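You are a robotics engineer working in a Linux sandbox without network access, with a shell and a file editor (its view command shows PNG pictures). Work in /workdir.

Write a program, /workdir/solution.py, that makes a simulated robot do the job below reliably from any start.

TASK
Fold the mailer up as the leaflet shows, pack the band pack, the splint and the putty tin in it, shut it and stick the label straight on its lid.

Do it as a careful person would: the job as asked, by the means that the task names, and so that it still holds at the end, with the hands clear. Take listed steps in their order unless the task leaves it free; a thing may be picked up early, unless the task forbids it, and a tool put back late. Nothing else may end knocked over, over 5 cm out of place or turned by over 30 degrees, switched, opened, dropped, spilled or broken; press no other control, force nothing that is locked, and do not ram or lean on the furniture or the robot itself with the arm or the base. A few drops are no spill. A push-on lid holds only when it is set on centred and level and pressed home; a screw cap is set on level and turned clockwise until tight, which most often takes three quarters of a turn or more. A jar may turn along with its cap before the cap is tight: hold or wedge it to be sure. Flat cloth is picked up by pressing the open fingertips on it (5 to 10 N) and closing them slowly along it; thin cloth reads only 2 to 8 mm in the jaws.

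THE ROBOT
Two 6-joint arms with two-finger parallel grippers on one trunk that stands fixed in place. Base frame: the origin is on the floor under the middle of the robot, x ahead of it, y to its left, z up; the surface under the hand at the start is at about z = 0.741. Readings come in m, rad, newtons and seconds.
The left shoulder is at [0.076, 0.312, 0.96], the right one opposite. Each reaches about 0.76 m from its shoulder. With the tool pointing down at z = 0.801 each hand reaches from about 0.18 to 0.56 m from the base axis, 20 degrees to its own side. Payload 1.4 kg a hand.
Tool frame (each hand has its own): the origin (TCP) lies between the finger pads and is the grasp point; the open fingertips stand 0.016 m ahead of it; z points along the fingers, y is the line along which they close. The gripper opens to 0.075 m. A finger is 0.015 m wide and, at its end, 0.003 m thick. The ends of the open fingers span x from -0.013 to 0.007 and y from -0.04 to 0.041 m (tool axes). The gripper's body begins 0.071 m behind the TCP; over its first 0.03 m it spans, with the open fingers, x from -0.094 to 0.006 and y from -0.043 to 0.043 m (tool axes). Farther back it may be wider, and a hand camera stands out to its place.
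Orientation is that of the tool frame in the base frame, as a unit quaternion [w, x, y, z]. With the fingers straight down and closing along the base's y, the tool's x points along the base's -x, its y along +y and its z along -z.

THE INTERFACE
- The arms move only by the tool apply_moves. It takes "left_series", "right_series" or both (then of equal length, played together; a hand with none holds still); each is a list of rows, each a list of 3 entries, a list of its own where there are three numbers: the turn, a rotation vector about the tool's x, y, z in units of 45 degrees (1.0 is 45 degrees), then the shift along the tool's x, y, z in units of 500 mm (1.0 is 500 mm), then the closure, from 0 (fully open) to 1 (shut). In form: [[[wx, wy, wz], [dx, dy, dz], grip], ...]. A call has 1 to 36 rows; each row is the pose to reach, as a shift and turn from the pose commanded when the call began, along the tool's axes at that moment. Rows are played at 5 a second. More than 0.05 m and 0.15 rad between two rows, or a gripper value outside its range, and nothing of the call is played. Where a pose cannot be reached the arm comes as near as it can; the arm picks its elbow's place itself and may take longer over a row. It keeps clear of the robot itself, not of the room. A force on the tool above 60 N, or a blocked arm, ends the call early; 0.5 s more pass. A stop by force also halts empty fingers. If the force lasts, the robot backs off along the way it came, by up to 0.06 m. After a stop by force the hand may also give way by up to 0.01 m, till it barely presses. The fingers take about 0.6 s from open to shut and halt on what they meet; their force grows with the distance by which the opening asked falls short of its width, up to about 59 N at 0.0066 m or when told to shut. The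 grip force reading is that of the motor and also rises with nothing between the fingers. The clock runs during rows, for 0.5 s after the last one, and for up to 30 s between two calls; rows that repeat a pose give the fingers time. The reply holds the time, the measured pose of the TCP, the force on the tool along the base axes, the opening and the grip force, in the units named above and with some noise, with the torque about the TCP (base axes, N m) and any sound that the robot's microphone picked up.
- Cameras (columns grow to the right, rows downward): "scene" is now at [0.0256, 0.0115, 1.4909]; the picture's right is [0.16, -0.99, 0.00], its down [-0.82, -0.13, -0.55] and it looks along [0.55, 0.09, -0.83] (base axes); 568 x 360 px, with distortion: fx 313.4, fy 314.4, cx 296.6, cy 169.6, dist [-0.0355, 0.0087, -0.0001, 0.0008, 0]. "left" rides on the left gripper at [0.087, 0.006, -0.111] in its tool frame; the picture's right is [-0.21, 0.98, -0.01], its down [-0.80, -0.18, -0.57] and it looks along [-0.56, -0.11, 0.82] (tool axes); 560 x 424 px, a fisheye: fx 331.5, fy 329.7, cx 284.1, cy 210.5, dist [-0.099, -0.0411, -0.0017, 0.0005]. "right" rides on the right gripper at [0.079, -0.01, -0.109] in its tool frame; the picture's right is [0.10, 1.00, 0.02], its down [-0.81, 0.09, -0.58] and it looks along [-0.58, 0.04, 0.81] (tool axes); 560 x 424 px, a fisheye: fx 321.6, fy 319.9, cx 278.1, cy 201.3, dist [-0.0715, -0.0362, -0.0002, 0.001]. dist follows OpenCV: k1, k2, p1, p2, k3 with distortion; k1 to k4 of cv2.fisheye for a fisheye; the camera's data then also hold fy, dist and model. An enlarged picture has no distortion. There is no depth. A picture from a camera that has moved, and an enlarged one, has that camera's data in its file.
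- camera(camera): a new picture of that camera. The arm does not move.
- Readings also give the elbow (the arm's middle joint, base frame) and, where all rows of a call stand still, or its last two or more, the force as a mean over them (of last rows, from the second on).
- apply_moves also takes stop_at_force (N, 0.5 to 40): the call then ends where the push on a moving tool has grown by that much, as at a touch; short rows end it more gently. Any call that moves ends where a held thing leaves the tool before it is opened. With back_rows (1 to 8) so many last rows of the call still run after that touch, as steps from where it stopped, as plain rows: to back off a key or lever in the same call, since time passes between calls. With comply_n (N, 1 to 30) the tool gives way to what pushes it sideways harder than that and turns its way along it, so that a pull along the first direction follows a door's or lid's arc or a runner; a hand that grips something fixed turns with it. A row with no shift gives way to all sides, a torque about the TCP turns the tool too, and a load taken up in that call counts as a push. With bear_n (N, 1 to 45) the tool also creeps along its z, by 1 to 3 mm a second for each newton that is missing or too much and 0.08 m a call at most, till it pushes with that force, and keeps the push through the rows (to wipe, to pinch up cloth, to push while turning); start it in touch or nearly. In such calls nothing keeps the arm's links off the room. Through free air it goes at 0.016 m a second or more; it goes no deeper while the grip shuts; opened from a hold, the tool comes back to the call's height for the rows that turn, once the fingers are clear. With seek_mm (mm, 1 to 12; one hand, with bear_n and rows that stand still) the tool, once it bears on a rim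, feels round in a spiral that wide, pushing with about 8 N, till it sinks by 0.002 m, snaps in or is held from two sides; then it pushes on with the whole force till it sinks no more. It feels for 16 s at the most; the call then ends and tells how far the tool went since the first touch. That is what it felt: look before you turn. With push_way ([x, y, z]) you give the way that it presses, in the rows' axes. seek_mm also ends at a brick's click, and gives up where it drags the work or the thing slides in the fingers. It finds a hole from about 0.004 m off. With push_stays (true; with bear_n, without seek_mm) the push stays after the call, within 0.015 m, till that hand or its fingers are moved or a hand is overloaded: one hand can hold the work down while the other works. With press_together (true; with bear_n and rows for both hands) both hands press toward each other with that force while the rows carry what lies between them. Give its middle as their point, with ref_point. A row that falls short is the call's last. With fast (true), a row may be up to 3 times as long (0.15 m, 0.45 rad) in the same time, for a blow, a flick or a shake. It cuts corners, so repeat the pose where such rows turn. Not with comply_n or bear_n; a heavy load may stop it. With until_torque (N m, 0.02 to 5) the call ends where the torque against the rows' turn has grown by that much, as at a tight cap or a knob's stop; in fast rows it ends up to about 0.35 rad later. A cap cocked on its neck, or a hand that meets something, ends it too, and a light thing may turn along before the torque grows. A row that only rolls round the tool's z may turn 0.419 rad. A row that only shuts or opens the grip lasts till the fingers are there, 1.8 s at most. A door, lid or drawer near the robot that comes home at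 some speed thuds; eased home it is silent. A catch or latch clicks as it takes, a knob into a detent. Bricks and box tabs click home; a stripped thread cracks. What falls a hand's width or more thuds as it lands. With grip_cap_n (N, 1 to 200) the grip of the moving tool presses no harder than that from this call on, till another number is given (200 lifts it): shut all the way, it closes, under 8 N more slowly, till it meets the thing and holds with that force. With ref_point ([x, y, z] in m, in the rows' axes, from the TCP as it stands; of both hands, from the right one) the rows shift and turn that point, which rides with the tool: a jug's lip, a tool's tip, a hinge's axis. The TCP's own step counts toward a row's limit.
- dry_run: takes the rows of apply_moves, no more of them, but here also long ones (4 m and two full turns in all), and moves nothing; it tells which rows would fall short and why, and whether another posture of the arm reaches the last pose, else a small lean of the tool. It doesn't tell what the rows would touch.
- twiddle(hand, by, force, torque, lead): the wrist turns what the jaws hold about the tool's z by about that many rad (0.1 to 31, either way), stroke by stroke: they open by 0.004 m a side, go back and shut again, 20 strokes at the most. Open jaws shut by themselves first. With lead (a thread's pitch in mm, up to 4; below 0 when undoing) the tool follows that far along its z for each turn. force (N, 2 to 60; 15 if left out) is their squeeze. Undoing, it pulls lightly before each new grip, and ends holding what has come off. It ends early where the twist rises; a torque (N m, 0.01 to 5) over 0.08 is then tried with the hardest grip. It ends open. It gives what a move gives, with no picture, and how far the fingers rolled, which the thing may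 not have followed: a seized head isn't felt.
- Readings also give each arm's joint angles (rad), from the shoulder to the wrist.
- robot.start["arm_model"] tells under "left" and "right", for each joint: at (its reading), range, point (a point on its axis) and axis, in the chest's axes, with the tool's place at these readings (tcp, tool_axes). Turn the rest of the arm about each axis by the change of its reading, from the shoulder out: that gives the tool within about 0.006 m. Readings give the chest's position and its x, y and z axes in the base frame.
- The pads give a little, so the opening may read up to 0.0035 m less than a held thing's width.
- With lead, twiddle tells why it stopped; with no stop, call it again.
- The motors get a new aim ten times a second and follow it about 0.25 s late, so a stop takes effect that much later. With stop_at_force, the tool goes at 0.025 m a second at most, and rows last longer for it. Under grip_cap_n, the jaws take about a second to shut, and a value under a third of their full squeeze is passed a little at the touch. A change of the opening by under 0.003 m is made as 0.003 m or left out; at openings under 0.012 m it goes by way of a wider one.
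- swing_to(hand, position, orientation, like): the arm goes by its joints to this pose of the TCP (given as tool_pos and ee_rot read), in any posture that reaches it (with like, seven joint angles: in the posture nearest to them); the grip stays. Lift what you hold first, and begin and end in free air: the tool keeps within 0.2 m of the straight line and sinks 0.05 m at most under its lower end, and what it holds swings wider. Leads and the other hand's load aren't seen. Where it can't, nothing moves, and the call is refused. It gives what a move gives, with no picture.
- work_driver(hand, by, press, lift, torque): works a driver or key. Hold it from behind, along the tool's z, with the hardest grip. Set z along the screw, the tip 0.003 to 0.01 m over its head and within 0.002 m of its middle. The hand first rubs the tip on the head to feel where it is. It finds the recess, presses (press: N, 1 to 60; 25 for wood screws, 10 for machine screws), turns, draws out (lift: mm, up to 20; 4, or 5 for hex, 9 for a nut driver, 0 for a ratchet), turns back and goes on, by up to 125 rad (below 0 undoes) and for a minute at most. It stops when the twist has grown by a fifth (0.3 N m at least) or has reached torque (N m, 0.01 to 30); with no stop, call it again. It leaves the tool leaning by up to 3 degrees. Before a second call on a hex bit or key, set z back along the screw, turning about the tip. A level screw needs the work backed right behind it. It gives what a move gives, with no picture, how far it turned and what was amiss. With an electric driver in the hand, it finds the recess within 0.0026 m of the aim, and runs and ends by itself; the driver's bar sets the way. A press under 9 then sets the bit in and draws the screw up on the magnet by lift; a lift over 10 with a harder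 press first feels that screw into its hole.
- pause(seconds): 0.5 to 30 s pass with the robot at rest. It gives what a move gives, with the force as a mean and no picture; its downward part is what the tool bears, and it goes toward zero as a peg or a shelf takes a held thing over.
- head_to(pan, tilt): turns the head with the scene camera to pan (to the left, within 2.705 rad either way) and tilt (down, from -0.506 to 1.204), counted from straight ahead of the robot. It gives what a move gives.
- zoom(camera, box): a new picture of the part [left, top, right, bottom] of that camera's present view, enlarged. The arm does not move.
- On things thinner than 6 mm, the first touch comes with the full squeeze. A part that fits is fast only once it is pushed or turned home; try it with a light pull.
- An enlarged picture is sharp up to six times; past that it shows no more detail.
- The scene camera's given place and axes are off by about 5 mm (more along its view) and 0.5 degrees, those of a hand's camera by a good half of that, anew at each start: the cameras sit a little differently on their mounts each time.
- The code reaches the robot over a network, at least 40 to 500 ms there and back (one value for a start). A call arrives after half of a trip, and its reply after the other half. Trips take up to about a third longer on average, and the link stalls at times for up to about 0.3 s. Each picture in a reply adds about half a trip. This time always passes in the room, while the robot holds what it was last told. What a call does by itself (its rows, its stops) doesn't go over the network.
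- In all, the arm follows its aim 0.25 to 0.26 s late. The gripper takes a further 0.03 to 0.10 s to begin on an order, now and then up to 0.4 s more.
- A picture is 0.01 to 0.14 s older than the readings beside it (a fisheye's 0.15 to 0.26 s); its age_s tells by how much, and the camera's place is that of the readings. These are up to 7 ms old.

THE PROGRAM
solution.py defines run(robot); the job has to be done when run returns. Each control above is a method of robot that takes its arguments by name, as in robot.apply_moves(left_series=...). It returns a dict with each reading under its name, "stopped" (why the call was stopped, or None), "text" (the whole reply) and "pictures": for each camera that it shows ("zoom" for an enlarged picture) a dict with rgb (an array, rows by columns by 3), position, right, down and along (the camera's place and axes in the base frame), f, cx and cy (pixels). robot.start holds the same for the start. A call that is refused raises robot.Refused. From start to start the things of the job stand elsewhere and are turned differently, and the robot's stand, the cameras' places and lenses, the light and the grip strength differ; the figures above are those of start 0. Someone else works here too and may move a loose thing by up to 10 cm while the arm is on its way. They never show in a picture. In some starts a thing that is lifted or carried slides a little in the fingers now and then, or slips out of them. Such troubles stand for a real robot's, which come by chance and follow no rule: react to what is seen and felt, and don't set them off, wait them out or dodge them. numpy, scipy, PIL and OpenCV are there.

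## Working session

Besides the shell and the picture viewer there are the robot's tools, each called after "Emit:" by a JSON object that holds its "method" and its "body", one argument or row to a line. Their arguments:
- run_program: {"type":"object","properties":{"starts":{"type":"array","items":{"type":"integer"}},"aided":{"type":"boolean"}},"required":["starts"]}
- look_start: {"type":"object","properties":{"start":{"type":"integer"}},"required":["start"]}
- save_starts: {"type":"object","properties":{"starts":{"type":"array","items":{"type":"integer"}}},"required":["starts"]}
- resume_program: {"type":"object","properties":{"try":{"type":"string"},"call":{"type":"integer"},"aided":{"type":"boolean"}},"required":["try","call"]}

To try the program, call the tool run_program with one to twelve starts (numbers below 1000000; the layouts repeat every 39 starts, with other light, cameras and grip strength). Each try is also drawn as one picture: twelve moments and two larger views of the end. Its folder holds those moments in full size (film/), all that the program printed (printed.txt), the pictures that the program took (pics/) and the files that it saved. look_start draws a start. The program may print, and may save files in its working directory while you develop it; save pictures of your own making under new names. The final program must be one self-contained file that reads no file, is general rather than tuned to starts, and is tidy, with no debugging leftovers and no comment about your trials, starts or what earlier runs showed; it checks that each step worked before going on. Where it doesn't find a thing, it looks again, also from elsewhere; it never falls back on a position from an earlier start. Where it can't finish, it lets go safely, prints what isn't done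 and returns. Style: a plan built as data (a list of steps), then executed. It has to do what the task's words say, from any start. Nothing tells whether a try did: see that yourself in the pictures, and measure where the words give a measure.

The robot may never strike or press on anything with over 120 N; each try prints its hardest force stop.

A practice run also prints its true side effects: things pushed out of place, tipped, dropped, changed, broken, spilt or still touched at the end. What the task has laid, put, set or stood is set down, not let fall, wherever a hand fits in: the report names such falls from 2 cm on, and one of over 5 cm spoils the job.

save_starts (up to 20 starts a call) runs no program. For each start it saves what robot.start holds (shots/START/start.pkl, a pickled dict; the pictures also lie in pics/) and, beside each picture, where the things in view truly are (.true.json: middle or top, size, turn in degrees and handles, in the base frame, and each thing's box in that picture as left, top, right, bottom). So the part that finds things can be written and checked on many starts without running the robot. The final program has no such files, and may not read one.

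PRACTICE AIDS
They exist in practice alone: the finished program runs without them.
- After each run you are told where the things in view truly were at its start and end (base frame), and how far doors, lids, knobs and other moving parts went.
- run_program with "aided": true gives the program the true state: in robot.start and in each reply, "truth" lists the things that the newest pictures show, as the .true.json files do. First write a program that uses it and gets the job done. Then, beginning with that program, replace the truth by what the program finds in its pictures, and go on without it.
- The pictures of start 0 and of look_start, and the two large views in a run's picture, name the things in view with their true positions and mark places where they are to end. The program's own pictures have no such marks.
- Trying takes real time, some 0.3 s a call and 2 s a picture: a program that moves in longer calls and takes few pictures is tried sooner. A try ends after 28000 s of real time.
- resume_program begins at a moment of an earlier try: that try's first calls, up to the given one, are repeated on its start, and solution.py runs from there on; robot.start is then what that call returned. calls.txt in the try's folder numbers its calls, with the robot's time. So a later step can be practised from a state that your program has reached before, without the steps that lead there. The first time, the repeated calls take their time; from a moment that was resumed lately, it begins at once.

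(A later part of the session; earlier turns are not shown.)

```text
truly, at the end (base frame, m): mailer middle [0.378, 0.026, 0.75], turned -97.0 degrees; band pack middle [0.333, -0.313, 0.758], turned -95.0 degrees; mailer inside top [0.382, 0.025, 0.751], turned -97.0 degrees; splint middle [0.498, 0.356, 0.758], turned 85.0 degrees; putty tin middle [0.566, 0.27, 0.758], turned -132.0 degrees; label middle [0.451, -0.279, 0.823], turned -86.0 degrees; label feeder middle [0.488, -0.277, 0.786], turned -86.0 degrees; mailer left inner wall middle [0.404, 0.228, 0.75], turned to -0.0 degrees (shut 90.0, open 0.0); mailer left wall top middle [0.4, 0.194, 0.75], turned to -0.0 degrees (shut 90.0, open 0.0); mailer right inner wall middle [0.352, -0.177, 0.75], turned to -0.0 degrees (shut 90.0, open 0.0); mailer left front ear middle [0.303, 0.164, 0.75], turned to 0.0 degrees (shut 90.0, open 0.0); mailer left outer wall middle [0.395, 0.16, 0.75], turned to 0.1 degrees (shut 90.0, open 0.0); mailer right wall top middle [0.357, -0.143, 0.75], turned to 0.1 degrees (shut 90.0, open 0.0); mailer right outer wall middle [0.361, -0.108, 0.75], turned to 0.1 degrees (shut 90.0, open 0.0); mailer right front ear middle [0.271, -0.089, 0.75], turned to 0.0 degrees (shut 90.0, open 0.0)
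truly, parts that move: mailer right wall top turns from 90 (shut) to 0 (open) degrees: 0 at the start, 0 to 0.1 on the way, 0.1 at the end; mailer right outer wall turns from 90 (shut) to 0 (open) degrees: 0 at the start, 0 to 0.1 on the way, 0.1 at the end; mailer right inner wall turns from 90 (shut) to 0 (open) degrees: 0 at the start, 0 to 0 on the way, -0 at the end; mailer right front ear turns from 90 (shut) to 0 (open) degrees: -0 at the start, -0 to -0 on the way, 0 at the end; mailer right back ear turns from 90 (shut) to 0 (open) degrees: 0 at the start, 0 to 0.1 on the way, 0.1 at the end; mailer front wall turns from 90 (shut) to 0 (open) degrees: 0 at the start, 0 to 0.2 on the way, 0.1 at the end; mailer back wall turns from 90 (shut) to 0 (open) degrees: -0 at the start, -0 to -0 on the way, 0 at the end; mailer right lid wing turns from 90 (shut) to 0 (open) degrees: 0 at the start, 0 to 0 on the way, 0 at the end

start 66: the program ran to its end; ended at 1563 s after 704 calls; force stops 1, the hardest at 60 N; side effects: none; picture: runs/120_start66/film.png
truly, at the start (base frame, m): mailer middle [0.42, 0.025, 0.746], turned 11.0 degrees; band pack middle [0.515, 0.321, 0.754], turned 27.0 degrees; mailer inside top [0.419, 0.029, 0.748], turned 11.0 degrees; splint middle [0.31, 0.382, 0.754], turned -74.0 degrees; putty tin middle [0.251, -0.194, 0.755], turned 95.0 degrees; label middle [0.591, -0.216, 0.82], turned -69.0 degrees; mailer tuck flap middle [0.367, 0.292, 0.746], turned to -0.0 degrees (shut 90.0, open 0.0); mailer lid middle [0.384, 0.206, 0.746], turned to -0.0 degrees (shut 90.0, open 0.0); mailer left lid wing middle [0.271, 0.184, 0.746], turned to 0.0 degrees (shut 90.0, open 0.0); mailer right lid wing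 middle [0.497, 0.229, 0.746], turned to 0.0 degrees (shut 90.0, open 0.0); mailer back wall middle [0.402, 0.116, 0.746], turned to -0.0 degrees (shut 90.0, open 0.0); mailer left back ear middle [0.277, 0.09, 0.746], turned to 0.0 degrees (shut 90.0, open 0.0); mailer right back ear middle [0.527, 0.139, 0.746], turned to 0.0 degrees (shut 90.0, open 0.0); mailer left outer wall middle [0.288, -0.002, 0.746], turned to 0.0 degrees (shut 90.0, open 0.0); mailer right outer wall middle [0.552, 0.051, 0.746], turned to 0.0 degrees (shut 90.0, open 0.0); mailer left wall top middle [0.253, -0.008, 0.746], turned to 0.0 degrees (shut 90.0, open 0.0)
truly, at the end (base frame, m): mailer middle [0.421, 0.076, 0.746], turned -93.0 degrees; band pack middle [0.352, 0.518, 0.754], turned 0.0 degrees; mailer inside top [0.425, 0.076, 0.748], turned -93.0 degrees; splint middle [0.31, 0.382, 0.754], turned -74.0 degrees; putty tin middle [0.236, -0.243, 0.755], turned 98.0 degrees; label middle [0.591, -0.216, 0.82], turned -69.0 degrees; mailer left lid wing middle [0.482, 0.188, 0.87], turned to 14.6 degrees (shut 90.0, open 0.0); mailer left wall top middle [0.426, 0.176, 0.81], turned to 84.0 degrees (shut 90.0, open 0.0); mailer left outer wall middle [0.426, 0.18, 0.778], turned to 89.6 degrees (shut 90.0, open 0.0); mailer left inner wall middle [0.426, 0.173, 0.779], turned to 95.4 degrees (shut 90.0, open 0.0); mailer left back ear middle [0.46, 0.175, 0.777], turned to 89.5 degrees (shut 90.0, open 0.0); mailer tuck flap middle [0.482, 0.073, 0.957], turned to 0.0 degrees (shut 90.0, open 0.0); mailer front wall middle [0.359, 0.079, 0.778], turned to 89.7 degrees (shut 90.0, open 0.0); mailer lid middle [0.482, 0.073, 0.869], turned to 0.3 degrees (shut 90.0, open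 0.0)
truly, parts that move: mailer tuck flap turns from 90 (shut) to 0 (open) degrees: -0 at the start, -0.1 to -0 on the way, 0 at the end; mailer lid turns from 90 (shut) to 0 (open) degrees: -0 at the start, -0.1 to 11.6 on the way, 0.3 at the end; mailer left lid wing turns from 90 (shut) to 0 (open) degrees: 0 at the start, 0 to 31.8 on the way, 14.6 at the end; mailer right lid wing turns from 90 (shut) to 0 (open) degrees: 0 at the start, 0 to 0.2 on the way, 0.2 at the end; mailer back wall turns from 90 (shut) to 0 (open) degrees: -0 at the start, -0 to 148.5 on the way, 89.9 at the end; mailer left back ear turns from 90 (shut) to 0 (open) degrees: 0 at the start, -13.8 to 141.2 on the way, 89.5 at the end; mailer right back ear turns from 90 (shut) to 0 (open) degrees: 0 at the start, -29.4 to 142.8 on the way, 89.5 at the end; mailer left outer wall turns from 90 (shut) to 0 (open) degrees: 0 at the start, 0 to 90.7 on the way, 89.6 at the end

start 77: the program ran to its end; ended at 1597 s after 738 calls; force stops 0; side effects: none; picture: runs/120_start77/film.png
truly, at the start (base frame, m): mailer middle [0.43, 0.056, 0.749], turned -93.0 degrees; band pack middle [0.501, 0.33, 0.757], turned -116.0 degrees; mailer inside top [0.434, 0.055, 0.751], turned -93.0 degrees; splint middle [0.403, 0.406, 0.757], turned 78.0 degrees; putty tin middle [0.348, -0.229, 0.757], turned 0.0 degrees; label middle [0.521, -0.179, 0.823], turned -122.0 degrees; mailer right front ear middle [0.332, -0.067, 0.749], turned to -0.0 degrees (shut 90.0, open 0.0); mailer front wall middle [0.338, 0.06, 0.749], turned to 0.0 degrees (shut 90.0, open 0.0); mailer right outer wall middle [0.424, -0.079, 0.749], turned to 0.0 degrees (shut 90.0, open 0.0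); mailer left front ear middle [0.345, 0.187, 0.749], turned to -0.0 degrees (shut 90.0, open 0.0); mailer right wall top middle [0.422, -0.114, 0.749], turned to 0.0 degrees (shut 90.0, open 0.0); mailer right inner wall middle [0.42, -0.148, 0.749], turned to 0.0 degrees (shut 90.0, open 0.0); mailer left wall top middle [0.439, 0.225, 0.749], turned to 0.0 degrees (shut 90.0, open 0.0); mailer left outer wall middle [0.437, 0.19, 0.749], turned to 0.0 degrees (shut 90.0, open 0.0); mailer left inner wall middle [0.441, 0.26, 0.749], turned to 0.0 degrees (shut 90.0, open 0.0); mailer right back ear middle [0.516, -0.076, 0.749], turned to 0.0 degrees (shut 90.0, open 0.0)
truly, at the end (base frame, m): mailer middle [0.311, 0.034, 0.749], turned -81.0 degrees; band pack middle [0.327, -0.019, 0.76], turned -179.0 degrees; splint middle [0.318, 0.102, 0.76], turned 7.0 degrees; putty tin middle [0.331, 0.047, 0.76], turned -31.0 degrees; label middle [0.521, -0.179, 0.822], turned -122.0 degrees; mailer left lid wing middle [0.294, 0.124, 0.831], turned to 91.1 degrees (shut 90.0, open 0.0); mailer left wall top middle [0.295, 0.133, 0.813], turned to 80.2 degrees (shut 90.0, open 0.0); mailer left outer wall middle [0.294, 0.136, 0.781], turned to 89.6 degrees (shut 90.0, open 0.0); mailer left inner wall middle [0.296, 0.129, 0.782], turned to 99.1 degrees (shut 90.0, open 0.0); mailer right lid wing middle [0.323, -0.056, 0.831], turned to 91.9 degrees (shut 90.0, open 0.0); mailer right wall top middle [0.327, -0.065, 0.813], turned to 81.4 degrees (shut 90.0, open 0.0); label feeder middle [0.553, -0.198, 0.785], turned -122.0 degrees; mailer tuck flap middle [0.25, 0.024, 0.884], turned to 41.3 degrees (shut 90.0, open 0.0); mailer lid middle [0.324, 0.036,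 0.849], turned to 50.8 degrees (shut 90.0, open 0.0); mailer leaflet middle [0.687, 0.425, 0.88], turned -86.0 degrees; mailer right outer wall middle [0.328, -0.068, 0.781], turned to 89.6 degrees (shut 90.0, open 0.0)
truly, parts that move: mailer right front ear turns from 90 (shut) to 0 (open) degrees: -0 at the start, -57.6 to 149.3 on the way, 89.5 at the end; mailer front wall turns from 90 (shut) to 0 (open) degrees: 0 at the start, 0 to 156.1 on the way, 89.5 at the end; mailer right outer wall turns from 90 (shut) to 0 (open) degrees: 0 at the start, -0.1 to 90.4 on the way, 89.6 at the end; mailer left front ear turns from 90 (shut) to 0 (open) degrees: -0 at the start, -57.6 to 142.1 on the way, 89.6 at the end; mailer right wall top turns from 90 (shut) to 0 (open) degrees: 0 at the start, 0 to 94.3 on the way, 81.4 at the end; mailer right inner wall turns from 90 (shut) to 0 (open) degrees: 0 at the start, 0 to 109.4 on the way, 97.8 at the end; mailer left wall top turns from 90 (shut) to 0 (open) degrees: 0 at the start, 0 to 80.8 on the way, 80.2 at the end; mailer left outer wall turns from 90 (shut) to 0 (open) degrees: 0 at the start, 0 to 90.7 on the way, 89.6 at the end
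```

```bash
cd /workdir && ls runs | tail -20 && wc -l src/*.py && python3 tools/sum.py 'runs/120_*' | head -150
```

```text
114_start36
114_start5
114_start9
115_start1
116_start1
117_start1
118_start13
119_start12
120_start39
120_start40
120_start41
120_start42
120_start46
120_start51
120_start52
120_start57
120_start59
120_start62
120_start66
120_start77
    71 src/blank.py
   262 src/core.py
   296 src/fold.py
    70 src/label.py
   204 src/look.py
   415 src/motion.py
   153 src/pack.py
    92 src/plan.py
   126 src/shut.py
   238 src/sight.py
   187 src/slide.py
   167 src/survey.py
   258 src/work.py
  2539 total
120_start39 Not done: lock the right side; pack the band END [2148s #880] real 2981 cpu 147
    prise up front wall#79 x3 sssssssssssssssssssss a hand was stopped in its stroke @slide. | prise up lid#403 x2 h fingers do not get down beside the band pack @bring_to>set_aside>carry. | raise left side#599 x2 | lock right side#689 x7
120_start40 Done. END [1751s #716] real 2791 cpu 128
    lock left side#344 x3 | lock right side#446 x3 dd | fold tuck flap#627 x2
120_start41 Not done: prise up the front wall; lift the  END [302s #209] real 346 cpu 14
    prise up front wall#80 x5 h a hand was stopped in its stroke @slide.
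120_start42 Not done: fold the left wing; fold the right END [1696s #742] real 2622 cpu 148
    prise up front wall#79 x1 sss | prise up lid#200 x2 | lock left side#421 x3 | lock right side#519 x3 | fold tuck flap#668 x2 | shut lid#722 x2 | AGAIN fold left wing#738 x4  there is no place for the mailer where the hands have room @bring_to>best_place.
120_start46 Not done: prise up the front wall; lift the  END [388s #196] real 499 cpu 18
    prise up front wall#79 x5 sss a hand was stopped in its stroke @slide.
120_start51 Not done: prise up the front wall; lift the  END [393s #166] real 539 cpu 14
    prise up front wall#79 x5 s
120_start52 Done. END [1977s #885] real 3190 cpu 148
    prise up front wall#79 x3 sssssssssssssssssss hands cannot get at the blank's corners @bring_to>slide. | lock left side#568 x2 d | lock right side#638 x2 | fold left wing#779 x1 dd left hand was stopped on its way @step_back>travel.
120_start57 Not done: prise up the front wall; lift the  END [415s #190] real 588 cpu 21
    prise up front wall#79 x5 sss
120_start59 Not done: prise up the front wall; lift the  END [740s #378] real 932 cpu 42
    prise up front wall#80 x5 sssssssssssssssss a hand was stopped in its stroke @prise_front>prise.
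120_start62 Not done: fold the right wing; shut the lid; END [1808s #813] real 2823 cpu 150
    prise up front wall#79 x4 sss a hand was stopped in its stroke @slide. / a hand was stopped in its stroke @prise_front>prise. | lock left side#459 x3 | lock right side#547 x4 d | pack band pack#647 x2  band pack is not between the fingers @pack>carry>feel. | fold tuck flap#736 x2 d | AGAIN fold right wing#809 x4  there is no place for the mailer where the hands have room @bring_to>best_place.
120_start66 Not done: lock the right side; pack the band END [1563s #704] real 2475 cpu 147
    prise up front wall#79 x2 sssssss | prise up right side#394 x2 | lock right side#467 x7 ddd a hand was stopped in its stroke @lock_side.
120_start77 Not done: fold the right wing; shut the lid; END [1586s #736] real 2511 cpu 142
    lift front wall#123 x2  left hand was stopped on its way @raise_front>begin>travel. | lock left side#405 x2 | lock right side#460 x4 | fold tuck flap#645 x2 d | shut lid#723 x2  left hand has no room at stop 0 of its stroke @drag>plan>plan_stroke. | AGAIN fold right wing#732 x4  there is no place for the mailer where the hands have room @bring_to>best_place.
```

```bash
cd /workdir && cat src/slide.py src/plan.py
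```

```text
# ---------------------------------------------------------------- putting the mailer where the hands can work

@dataclass
class Stand:
    """Where the mailer should lie for a step. Spots are (x, y, radius) in its frame, in mm."""

    ahead: float  # of the robot
    bare: tuple = ()  # spots where the fingers need the bare table
    hidden: tuple = ()  # spots where nothing to be packed should be left
    rehearsed: bool = True


# Inner corners of the flat blank (mm), each with the normals of its two edges, which point into the card.
NOTCHES = np.array([np.array([(x, y, 0), *(rot(np.outer(normals, EZ) * DEG) @ EX)]) * (s, 1, 1)
                    for x, y, *normals in ((0, -110, 45, 135), (157, -62, 90, 180), (157, 62, 180, 270),
                                           (102, 122, 135, 268), (88, 240, 180, 255)) for s in (1, -1)[:1 + bool(x)]])


def carried_along(bench, stop, frames, **more):
    """The same stop with the mailer at each of these poses."""
    return [replace(stop, poses=step @ stop.poses, force=step[:3, :3] @ stop.force, without=tuple(PANELS)[1:], **more)
            for step in inverse(bench.mailer) @ frames]


def off_notch(notch, gap_mm):
    """The point (mm) that lies so far from both edges of a notch."""
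    return notch[0] - gap_mm * (notch[1] + notch[2]) / (1 + notch[1] @ notch[2])


def faces(notch, other):
    """Whether a finger stays in a notch when it pushes toward the other one."""
    return np.all(notch[1:] @ unit(other[0] - notch[0]) > notch[1] @ notch[2] + 0.2)


def wedging(bench, notch, other, frames):
    """Stops that set shut fingertips on the table in a notch and push toward another one, all along a way."""
    edges = TURNS @ (FINGER_EDGES[4:8] - FINGER_EDGES[:4]).T
    overhang = np.max(notch[1:] @ edges / np.maximum(edges[:, 2:], 1e-6), (1, 2))  # which would ride up on the card
    costs = np.where(overhang < 0.42, np.maximum(0, overhang / 0.3) ** 2, np.inf) + near(2, -EZ, 60)(TURNS)

    def stop(off, high=0, push=0.0, press=0.0):
        return touch(off_notch(notch, off) + high * EZ, EZ, lambda _: costs, speed=0.06,
                     force=push * unit(other[0] - notch[0]) - press * EZ)

    way = carried_along(bench, stop(7, 0, 4, 2.5), frames)
    for later, step in zip(way[1:], np.diff(apply(inverse(bench.mailer) @ frames, notch[0] * MM), axis=0)):
        later.force = later.force + 1.5 * step / max(np.linalg.norm(step), 0.01)
    return ([stop(17, 25), stop(17), stop(17, 0, 0, 3), stop(3, 0, 0, 2.5)] + way
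            + [carried_along(bench, last, frames[-1:])[0] for last in (stop(10, 0, 0, 1), stop(17, 25))])


def plan_sliding(bench, frames):
    """A stroke for each hand that takes the flat blank along a way, or None."""
    pairs = [(a, b) for a in NOTCHES for b in NOTCHES if np.any(a != b) and faces(a, b) and faces(b, a)]
    tips = [apply(frames, np.array([off_notch(notch, 17) for notch in pair]) * MM) for pair in pairs]
    strains = [np.sum((points[..., :2] - ((0.38, 0.22), (0.38, -0.22))) ** 2 * (4, 1)) for points in tips]
    for k in np.argsort(strains):
        if bench.inland(tips[k]).min() > 0.01 and np.diff(tips[k][..., 1]).max() < 0.05:
            with contextlib.suppress(Trouble):
                strokes = [bench.plan(hand, wedging(bench, *pairs[k][::-SIDE[hand]], frames)) for hand in HANDS]
                left, right = (np.array(bench.pushed(stroke))[:, None] for stroke in strokes)
                if all(bench.room("left", other=(B, 1)).from_other_arm(A, 1) > 0.015 for A, B in zip(left, right)):
                    return strokes
    return None


def slide(bench, frames):
    """Slides the flat blank along a way between the fingertips of both hands, as far as they can go with it."""
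    for count in range(min(len(frames), 7), 1, -1):
        if strokes := plan_sliding(bench, frames[:count]):
            bench.play(*[bench.begin(stroke)[:-2] for stroke in strokes])
            for _ in range(2):
                for stroke in strokes:
                    lag = bench.mailer[:3, :3].T @ bench.short_of(stroke[:-2])
                    stroke.stops[-3].force += np.clip(110 * lag, -2, 2) * (1, 1, 0)
                bench.play(*[stroke[-3:-2] for stroke in strokes])
            bench.play(*[stroke[-2:] for stroke in strokes])
            bench.mailer = frames[count - 1]
            return
    raise Trouble("the hands cannot get at the blank's corners")


def drag(bench, frames):
    """Takes the mailer along a way by its standing front wall."""
    hand = nearer_hands(frames[len(frames) // 2])[0]
    grasp = astride("front", SIDE[hand] * 20, -96, bench.angles, np.minimum((88, 88, 82), bench.angles["front"] + 10),
                    90 + SIDE[hand] * np.arange(-10, 41, 10))
    stroke = bench.plan(hand, [replace(grasp, closure=closure_for(44))] + carried_along(bench, grasp, frames[1:], speed=0.05))
    bench.clamp(hand, stroke.poses[0], 0)
    del bench.holds[hand]
    bench.play(stroke[1:])
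    bench.home_in(hand, stroke.poses[-1], 3 * MM)
    bench.holds[hand] = stroke.poses[-1], np.zeros(3)
    bench.shift(frames[-1])


def outline_of(bench):
    places = folded(bench.angles)
    return np.vstack([apply(places[name], along_outline(panel[3], 0.03)[0]) for name, panel in PANELS.items()])


def from_fixtures(bench):
    return distances(bench.things["feeder"], bench.things["leaflet"])


def best_place(bench, stand, action, content):
    """The pose of the mailer nearest to a stand's at which an action can be planned; content favours the present one."""
    here = np.array([*bench.mailer[:2, 3], yaw_of(bench.mailer)])
    scales = np.array([0.025, 0.06, 8 * DEG])
    wanted = np.array([stand.ahead, 0.04, -90 * DEG]) + scales * bench.whim[0] * (1.5, 1, 0.5)
    offsets = np.stack(np.meshgrid(np.arange(-3, 6, 0.25), np.arange(-2, 4.5, 0.25), np.arange(-3, 3.1, 0.5)), -1).reshape(-1, 3)
    offsets = np.vstack([wrap(here - wanted) / scales, offsets])
    x, y, yaw = (wanted + offsets * scales).T
    places = level(x, y, bench.mailer[2, 3], yaw)
    far = from_fixtures(bench)
    spare = np.minimum(far[cells(apply(places, outline_of(bench)))].min(1) - 0.005,
                       bench.inland(apply(places, PANELS["floor"][3])).min(1))
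    for spot in np.array(stand.bare) * MM:
        points = apply(places, spot * (1, 1, 0))
        spare = np.minimum.reduce([spare, far[cells(points)] - spot[2], bench.inland(points) - 0.012])
    costs = np.where((spare > 0.008) & (x > 0.305), np.sum(offsets ** 2, 1) + np.maximum(0, 0.022 - spare) / 0.002, np.inf)
    costs[0] = np.sum(offsets[0] ** 2) if spare[0] > 0 else np.inf
    ranks = np.sqrt(costs)
    ranks[0] -= content
    for _ in range(30):
        k = np.argmin(ranks)
        if np.isfinite(ranks[k]) and (not stand.rehearsed or bench.rehearse(action, places[k])):
            return places[k] if k else bench.mailer
        ranks[np.linalg.norm(offsets - offsets[k], axis=1) < 0.9] = np.inf
    raise Trouble("there is no place for the mailer where the hands have room")


def frames_through(bench, stations, counts):
    """Poses of the mailer along stations (x and y of its hub, its yaw), with so many steps between each two."""
    legs = [stations[..., k, None, :] + np.diff(stations, axis=-2)[..., k, None, :] * np.arange(1, count + 1)[:, None] / count
            for k, count in enumerate(counts) if count]
    x, y, yaw = np.moveaxis(np.concatenate([stations[..., :1, :], *legs], -2), -1, 0)
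    return level(x, y, bench.mailer[2, 3], yaw) @ pose(None, -HUB)


def way_to(bench, goal):
    """Poses that take the mailer to a goal on the table, clear of the fixtures and past few loose things."""
    start, end = (np.append(apply(T, HUB)[:2], yaw_of(T)) for T in (bench.mailer, goal))
    turn = wrap(end[2] - start[2])
    end[2] = start[2] + turn
    vias = [start[:2], end[:2], *GRID[75:145:7, 160:280:8, :2].reshape(-1, 2)]
    stations = np.array([[start, end, end, end]] + [[start, (*via, start[2] + a * turn), (*via, start[2] + b * turn), end]
                                                    for via in vias for a, b in ((0, 1), (0.5, 0.5), (0, 0), (1, 1))])
    legs = np.linalg.norm(np.diff(stations, axis=1) * (1, 1, 0.17), axis=2)
    frames = frames_through(bench, stations, (6, 10, 6))
    swept = cells(apply(frames.reshape(-1, 4, 4), outline_of(bench)).reshape(len(frames), -1, 3))
    gaps = from_fixtures(bench)[swept].min(1)
    costs = legs.sum(1) + 0.01 * (legs > 0).sum(1) + 20 * np.maximum(0, min(0.025, gaps.max()) - gaps)
    costs += 20 * np.maximum(0, 0.09 - bench.inland(stations).min(1))
    costs += sum(0.1 * (distances(bench.things[name])[swept].min(1) < 0.012) for name in loose_items(bench))
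    k = np.argmin(costs)
    return frames_through(bench, stations[k], np.ceil(legs[k] / 0.04 - 0.01).astype(int))


def spot_points(place, spots, scale=1.0):
    rings = np.vstack([share * rim_of((2, 2, 0), True)[0][::4] for share in (0.3, 0.65, 1)])
    return [apply(place, ((x, y, 0) + scale * radius * rings) * MM) for x, y, radius in spots]


def bring_to(bench, attempt, stand, action):
    """Moves the mailer to the best place for an action, after taking loose things out of its way."""
    for round_ in range(14):
        glance_at_items(bench)
        frames = way_to(bench, best_place(bench, stand, action, 1.2 + 0.1 * round_))
        needed = spot_points(frames[-1], stand.bare, 0.6 + 0.25 * attempt) + spot_points(frames[-1], stand.hidden)
        if len(frames) > 1:
            needed += [apply(blend(A, B, np.array([0.5, 1])), outline_of(bench)).reshape(-1, 3) for A, B in zip(frames, frames[1:])]
        from_needed, from_card = distances(*needed), distances(apply(bench.mailer, outline_of(bench)))
        in_the_way = [name for name in loose_items(bench) if from_needed[cells(bench.things[name])].min()
                      < min(0.012, from_card[cells(bench.things[name])].min())]
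        if stand.rehearsed and len(frames) == 1 and not bench.rehearse(action, bench.mailer, loose_items(bench)):
            in_the_way += [name for name in loose_items(bench) if not bench.rehearse(action, bench.mailer, [name])]
        if in_the_way:
            set_aside(bench, min(in_the_way, key=lambda name: bench.items[name].place[0, 3]), frames[-1], needed)
        elif len(frames) > 1:
            (drag if bench.angles["front"] > 45 else slide)(bench, frames)
        else:
            return
        bench.step_back()
        find_mailer(bench)


# ---------------------------------------------------------------- the plan

@dataclass
class Step:
    what: str
    action: Callable  # takes the bench and the number of earlier attempts
    measure: Callable  # takes the bench and tells how far the step has got
    goal: float = 0.5
    kept: float = 0.5  # what will do once it is done, or has been tried three times
    stand: Stand = None
    tries: int = 5


def crease(*names):
    return lambda bench: sum(bench.angles[name] for name in names)


def achieved(what):
    return lambda bench: what in bench.achieved


FLAT = Stand(0.4, ((26, -135, 40), (-32, -135, 40)))
BY_THE_WING = Stand(0.385, ((-165, 192, 50), (-225, 185, 55), (-270, 175, 50)), ((-70, 240, 120), (70, 240, 120)))
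OPEN = Stand(0.395)
BY_THE_SIDE = {hand: Stand(0.41, ((SIDE[hand] * 255, 0, 70),)) for hand in HANDS}
TRAY = Stand(0.41)

PLAN = [
    Step("find the things", survey, achieved("survey")),
    *[Step(f"gauge the {hand} hand", partial(calibrate, hand=hand), achieved(f"{hand} hand")) for hand in HANDS],
    Step("prise up the front wall", prise_front, crease("front"), 10, 8, FLAT),
    Step("lift the front wall", partial(raise_front, over=137), crease("front"), 58, 46, OPEN),
    Step("prise up the lid", prise_wing, crease("left wing", "back"), 7, 6, BY_THE_WING),
    Step("lift the lid", lift_back, crease("back"), 36, 33, BY_THE_WING),
    Step("stand the back wall up", raise_back, crease("back"), 85, 68, OPEN),
    Step("straighten the left wing", straighten_wing,
         lambda bench: 0 if "left side" in bench.achieved else -bench.angles["left wing"], -22, -24, OPEN),
    Step("stand the front wall up", partial(raise_front, over=161), crease("front"), 86, 72, OPEN),
    *[Step(f"turn in the {ear}", partial(fold_ear, ear=ear), crease(ear), 65, 45, OPEN)
      for ear in ("left back ear", "left front ear", "right back ear", "right front ear")],
    *[step for hand in HANDS for step in (
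        Step(f"prise up the {hand} side", partial(prise_side, hand=hand), crease(*side_panels(hand)[:3]), 10, 8, BY_THE_SIDE[hand]),
        Step(f"raise the {hand} side", partial(raise_side, hand=hand), crease(f"{hand} outer"), 30, 25, BY_THE_SIDE[hand]))],
    *[Step(f"lock the {hand} side", partial(lock_side, hand=hand), achieved(f"{hand} side"), stand=TRAY, tries=7) for hand in HANDS],
    *[Step(f"pack the {name}", partial(pack, name=name), achieved(name), stand=replace(TRAY, rehearsed=False), tries=9)
      for name in ITEMS],
    Step("bend the lid's wings", bend_wings, lambda bench: min(bench.angles[f"{hand} wing"] for hand in HANDS), 35, 25, TRAY),
    Step("fold the tuck flap", fold_tuck, crease("tuck"), 85, 65, TRAY),
    *[Step(f"fold the {hand} wing", partial(fold_wing, hand=hand), crease(f"{hand} wing"), 85, 78, TRAY) for hand in HANDS],
    Step("shut the lid", shut_lid, achieved("lid"), stand=TRAY),
    Step("stick the label on", stick_label, achieved("label")),
]


def perform(bench, step, attempt):
    """One attempt at a step, and a look at what came of it."""
    bench.whim = bench.random.normal(0, 0.3 * min(attempt // 2, 2), (3, 3))
    for arm in bench.arms.values():
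        arm.wariness *= bool(attempt)
    try:
        if step.stand:
            bring_to(bench, attempt, step.stand, step.action)
        step.action(bench, attempt)
        bench.step_back()
    except Trouble as trouble:
        print(f"Could not {step.what}: {trouble}.")
        bench.recover()
    if step.stand:
        with contextlib.suppress(Trouble):
            find_mailer(bench)


def execute(bench, plan):
    """Always works on the first step that is not done; gives the steps that are left."""
    while True:
        left = [step for step in plan if step.measure(bench) < (step.kept if step.what in bench.passed else step.goal)]
        bench.passed |= {step.what for step in plan[:plan.index(left[0]) if left else None]}
        if not left or bench.attempts[left[0].what] >= left[0].tries:
            return left
        step = left[0]
        (bench.passed.add if bench.attempts[step.what] == 2 else bench.passed.discard)(step.what)
        perform(bench, step, bench.attempts[step.what])
        bench.attempts[step.what] += 1


def run(robot):
    bench = Bench(Rig(robot))
    left = execute(bench, PLAN)
    bench.recover()
    print("Not done: " + "; ".join(step.what for step in left) if left else "Done.")
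```

```bash
cd /workdir && cat src/work.py
```

```text
# ---------------------------------------------------------------- working on the mailer

ROUGH_TABLE_HEIGHT = 0.741
BRACE = np.array([0.45, 0.45, 0])
DRAWN_BACK = pose(None, -0.065 * EZ)
PARKED = {hand: pose(axes(-EZ, -EX), (0.27, -0.45 * SIDE[hand], 1.0)) for hand in HANDS}


@dataclass
class Stroke:
    """Stops with the tool poses chosen for them."""

    hand: str
    stops: list
    poses: np.ndarray
    cost: float = 0.0

    def __getitem__(self, part):
        return Stroke(self.hand, self.stops[part], self.poses[part])


class Bench:
    """The robot together with what is known of the things on the table."""

    def __init__(self, rig):
        self.rig, self.arms, self.eyes = rig, rig.arms, Eyes(rig)
        self.mailer = level(0.4, 0, ROUGH_TABLE_HEIGHT, 0)
        self.seen = {name: 0.0 for name in PANELS}  # the creases as they were last measured
        self.angles = dict(self.seen)  # and as they should be by now
        self.edge = self.table_hue = self.label = None
        self.things, self.items = {}, {}  # points to keep clear of; the things to pack
        self.holds, self.clamps = {}, set()
        self.achieved = set()  # what was heard or checked and is not looked at again
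        self.passed, self.attempts = set(), Counter()  # of the plan's steps
        self.random = np.random.default_rng(0)
        self.whim = np.zeros((3, 3))  # a liking for other postures, after a failure

    def inland(self, points):
        """How far points are behind the table's near edge."""
        return points[..., 0] - self.edge[0] - self.edge[1] * points[..., 1]

    def put(self, name, item):
        self.items[name], self.things[name] = item, box_points(item.place, item.size)

    def shift(self, mailer):
        """Takes note of a new pose of the mailer, and of what is packed in it."""
        for name in self.achieved & set(ITEMS):
            self.put(name, replace(self.items[name], place=mailer @ inverse(self.mailer) @ self.items[name].place))
        self.mailer = mailer

    def rehearse(self, action, mailer, items=()):
        """Whether an action gets as far as its first move, with the mailer at a pose and only these loose things about."""
        def plan(hand, *choices):
            stroke = Bench.plan(trial, hand, *choices)
            trial.room(hand).route(PARKED[hand], stroke.poses[0], stroke.stops[0].closure, self.random)
            return stroke

        def halt(*_):
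            raise StopIteration

        trial = copy.copy(self)
        trial.mailer, trial.plan, trial.travel = mailer, plan, halt
        trial.things = {name: cloud for name, cloud in self.things.items() if name in items or name not in ITEMS}
        try:
            action(trial, 0)
        except Trouble:
            return False
        except StopIteration:
            pass
        return True

    def locked_creases(self):
        """The creases that need not be measured: all of the untouched blank or the shut box, and those of locked sides."""
        if not any(self.angles.values()) or "lid" in self.achieved:
            return dict(self.angles)
        return {name: angle for hand in HANDS if f"{hand} side" in self.achieved
                for name, angle in zip(side_panels(hand), (89.6, 80, 99, 89.5, 89.5))}

    def room(self, hand, angles=None, without=(), other=None):
        """The room for a hand, with the other arm where it is, or at the given poses and closure."""
        points = [apply(self.mailer, raised_points({**self.angles, **(angles or {})}, without))]
        points += [cloud for name, cloud in self.things.items() if name not in without]
        arm = self.arms[OTHER[hand]]
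        return Room(self.arms[hand], self.mailer[2, 3], np.vstack(points),
                    whole_arm(arm.hand, *(other or ([arm.at, arm.aim], arm.closure))))

    def plan(self, hand, *choices):
        """The best of several lists of stops, as a stroke. The other arm is taken to be out of the way."""
        found, trouble, other = [], None, (PARKED[OTHER[hand]], 1.0)
        for stops in choices:
            stops = [replace(stop, costs=stop.costs + np.sum(stop.poses[:, :3, :3] * self.whim, (1, 2))) for stop in stops]
            try:
                found.append((*plan_stroke(self.mailer, stops, (self.room(hand, stop.angles, stop.without, other)
                                                                for stop in stops)), stops))
            except Trouble as error:
                trouble = error
        if not found:
            raise trouble
        poses, cost, stops = min(found, key=lambda entry: entry[1])
        return Stroke(hand, stops, poses, cost)

    def travel(self, hand, goal, closure=1.0):
        """Takes a hand through free air to a pose."""
        self.let_go(hand)
        arm = self.arms[hand]
        joints = self.room(hand).route(arm.aim, goal, min(closure, arm.closure), self.random)
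        if not self.rig.follow(hand, joints, closure):
            raise Trouble(f"the {hand} hand was stopped on its way")

    def begin(self, stroke):
        """Travels to a stroke's first stop and gives the rest of it."""
        self.travel(stroke.hand, stroke.poses[0], stroke.stops[0].closure)
        return stroke[1:]

    def pushed(self, stroke, extra=0.0):
        return [pushing(stroke.hand, T, self.mailer[:3, :3] @ stop.force + extra, stop.at)
                for stop, T in zip(stroke.stops, stroke.poses)]

    def play(self, *strokes, extra=0.0):
        """Plays a stroke, or two together; a hand that holds the mailer braces against the push."""
        paths = {stroke.hand: [(T, stop.closure) for stop, T in zip(stroke.stops, self.pushed(stroke, extra))]
                 for stroke in strokes}
        stops = strokes[0].stops
        for hand, (T, force) in self.holds.items():
            paths[hand] = [pushing(hand, T, force - self.mailer[:3, :3] @ (BRACE * stop.force)) for stop in stops]
        if not self.rig.move(paths, [stop.speed for stop in stops]):
            raise Trouble("a hand was stopped in its stroke")

    def short_of(self, stroke):
        return apply(stroke.poses[-1], TIP) - apply(self.arms[stroke.hand].at, TIP)

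    def settle(self, stroke, most=4.0, repeats=3):
        """At a stroke's last stop, pushes on harder or softer (by so many newtons at most) till the tips are there."""
        way, extra = unit(np.diff(apply(stroke.poses[-2:], TIP), axis=0)[0]), 0.0
        for _ in range(repeats):
            lag = self.short_of(stroke) @ way
            if abs(lag) > MM:
                extra = np.clip(extra + 220 * lag, -most / 2, most)
                self.play(stroke[-1:], extra=extra * way)

    def home_in(self, hand, goal, within=0.8 * MM):
        """In free air, makes up for what the tool falls short of a pose."""
        arm = self.arms[hand]
        for _ in range(3):
            lag = apply(goal, TIP) - apply(arm.at, TIP)
            if not within < np.linalg.norm(lag) < 0.012:
                break
            self.rig.move({hand: [pose(None, 0.7 * lag) @ arm.aim]})

    def tip(self, hand):
        """Where the fingertips are in the mailer's frame, in mm."""
        return apply(inverse(self.mailer) @ self.arms[hand].at, TIP) / MM

    def holding_pose(self, hand, stop, strokes, press):
        """The best of a stop's poses for a hand that has to leave room for these strokes."""
        stops = [stop for stroke in strokes for stop in stroke.stops]
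        poses = np.vstack([[*stroke.poses, *self.pushed(stroke)] for stroke in strokes])
        room = self.room(hand, without=stop.without, other=(poses, min(stop.closure for stop in stops)))
        swept = [raised_points({**self.angles, **passed.angles}, stop.without) for passed in stops]
        room.points = np.vstack([room.points, apply(self.mailer, np.vstack(swept))])
        room.points = room.points[np.unique((room.points / 0.01).round(), axis=0, return_index=True)[1]]
        brace = -BRACE * max((stop.force for stop in stops), key=lambda force: math.hypot(*force[:2]))
        return plan_stroke(self.mailer, [replace(stop, force=brace - press * EZ)], [room])[0][0]

    def bear_down(self, hand, T, press):
        force = -press * EZ * 0.165 / max(0.165, gap(T, pushing(hand, T, -press * EZ))[0])
        for force in np.outer((1, 0.8, 0.6), force):
            self.holds[hand] = T, force
            if self.rig.move({hand: [pushing(hand, T, force * share) for share in (0, 0.2, 0.45, 0.7, 1)]},
                             [0.07, 0.1, 0.16, 0.16, 0.16]):
                return
        raise Trouble(f"the {hand} hand cannot hold the mailer down")

    def hold(self, spots, *strokes, press=16, height=3):
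        """Pins the mailer down at one of the spots with the shut tips of the hand that these strokes leave free."""
        hand = OTHER[strokes[0].hand]
        like = near(2, (-0.25 * SIDE[hand], 0.15, -1), 45)
        T = self.holding_pose(hand, either([touch((*spot, height), EZ, like) for spot in spots]), strokes, press)
        self.travel(hand, pose(None, 0.02 * EZ) @ T)
        self.bear_down(hand, T, press)

    def clamp(self, hand, T, press):
        """Holds the mailer by a panel."""
        self.travel(hand, T @ DRAWN_BACK, closure_for(44))
        self.rig.move({hand: [T]})
        self.home_in(hand, T, 2 * MM)
        self.rig.grip(hand, 1)
        self.clamps.add(hand)
        self.bear_down(hand, T, press)

    def let_go(self, hand):
        if hand in self.holds:
            T, force = self.arms[hand].at, self.holds.pop(hand)[1]
            away = [pose(None, 0.025 * EZ) @ T]
            if hand in self.clamps:
                self.clamps.remove(hand)
                away = [(goal, closure_for(44)) for goal in (T, T, T, T @ DRAWN_BACK)]
            self.rig.move({hand: [pushing(hand, T, force * share) for share in (0.7, 0.45, 0.2, 0)] + away}, 0.16)

    def step_back(self):
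        """Takes both hands out of the head camera's way."""
        for hand in sorted(HANDS, key=lambda hand: hand in self.holds):
            if gap(self.arms[hand].aim, PARKED[hand])[0] > 0.01:
                self.travel(hand, PARKED[hand])

    def recover(self):
        """After trouble: takes the force off both hands, opens them a little, draws them back and parks them."""
        self.holds, self.clamps = {}, set()
        for _ in range(3):
            with contextlib.suppress(Trouble):
                for hand, arm in self.arms.items():
                    if gap(arm.at, PARKED[hand])[0] > 0.03:
                        self.rig.come_to_rest(hand)
                        arm.load, loose = 0.0, closure_for(min(75, arm.opening / MM + 14 * (arm.opening > 1.5 * MM)))
                        self.rig.grip(hand, loose, grip_cap_n=200)
                        ways = arm.at @ pose(None, self.random.normal(0, 0.015, (40, 3))) @ DRAWN_BACK
                        ways = pose(None, 0.015 * EZ) @ ways
                        self.rig.move({hand: [ways[np.argmax(self.room(hand).clearance(ways, loose))]]})
                return self.step_back()


def on_panel(name, x, y, angles, off=0, **more):
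    """A stop with the fingertips on a panel's outside, at a place of the flat blank (mm), or so far off it."""
    place = folded(angles)[name]
    return touch(apply(place, np.array([x, y, -off]) * MM) / MM, -place[:3, 2], angles=angles, **more)


FINGER_EDGES = np.array([(x, side * (2.5 + 0.37 * back), 16 - back) for back in range(0, 50, 4)
                         for x in (7, -9 - 1.27 * back) for side in (-1, 1)]) * MM


def behind(name, x, y, angles, like, off=0, **more):
    """A stop with shut fingers laid on a panel's outside, their tips over a place of the flat blank (mm)."""
    place, outline = folded(angles)[name], PANELS[name][3]
    costs = like(TURNS)
    turns = place[:3, :3].T @ TURNS[np.isfinite(costs)]
    flat = pose(turns, np.array([x, y, 0]) * MM - turns @ TIP)
    points = apply(flat, FINGER_EDGES)
    over = np.all((points[..., :2] > outline.min(0)[:2]) & (points[..., :2] < outline.max(0)[:2]), -1)
    depth = np.where(over, points[..., 2], 0).max(1)
    flat[:, 2, 3] -= depth + off * MM
    return Stop(place @ flat, costs[np.isfinite(costs)] + ((points[..., 2].max(1) + depth) / 0.03) ** 2, angles, **more)


def astride(name, x, y, angles, bends, ways, **more):
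    """A stop with a finger on each face of a panel and the tips at a place of the flat blank (mm).

    bends: what the panel's own crease may be; ways: where the tool may point, in degrees from the blank's x.
    """
    ways = np.asarray(ways, float) * DEG
    turns = np.array([axes(z, s * np.cross(EZ, z)) for s in (1, -1) for z in rot(np.outer(ways, EZ)) @ EX])
    flat = pose(turns, np.array([x, y, 1.5]) * MM - turns @ TIP)
    poses = np.vstack([folded({**angles, name: bend})[name] @ flat for bend in bends])
    costs = np.repeat(((np.array(bends) - np.mean(bends)) / 40) ** 2, len(flat))
    return Stop(poses, costs, angles, grasps=np.tile(1e3 * np.concatenate([ways, ways + 10]), len(bends)),
                **{"without": (name,), **more})
```

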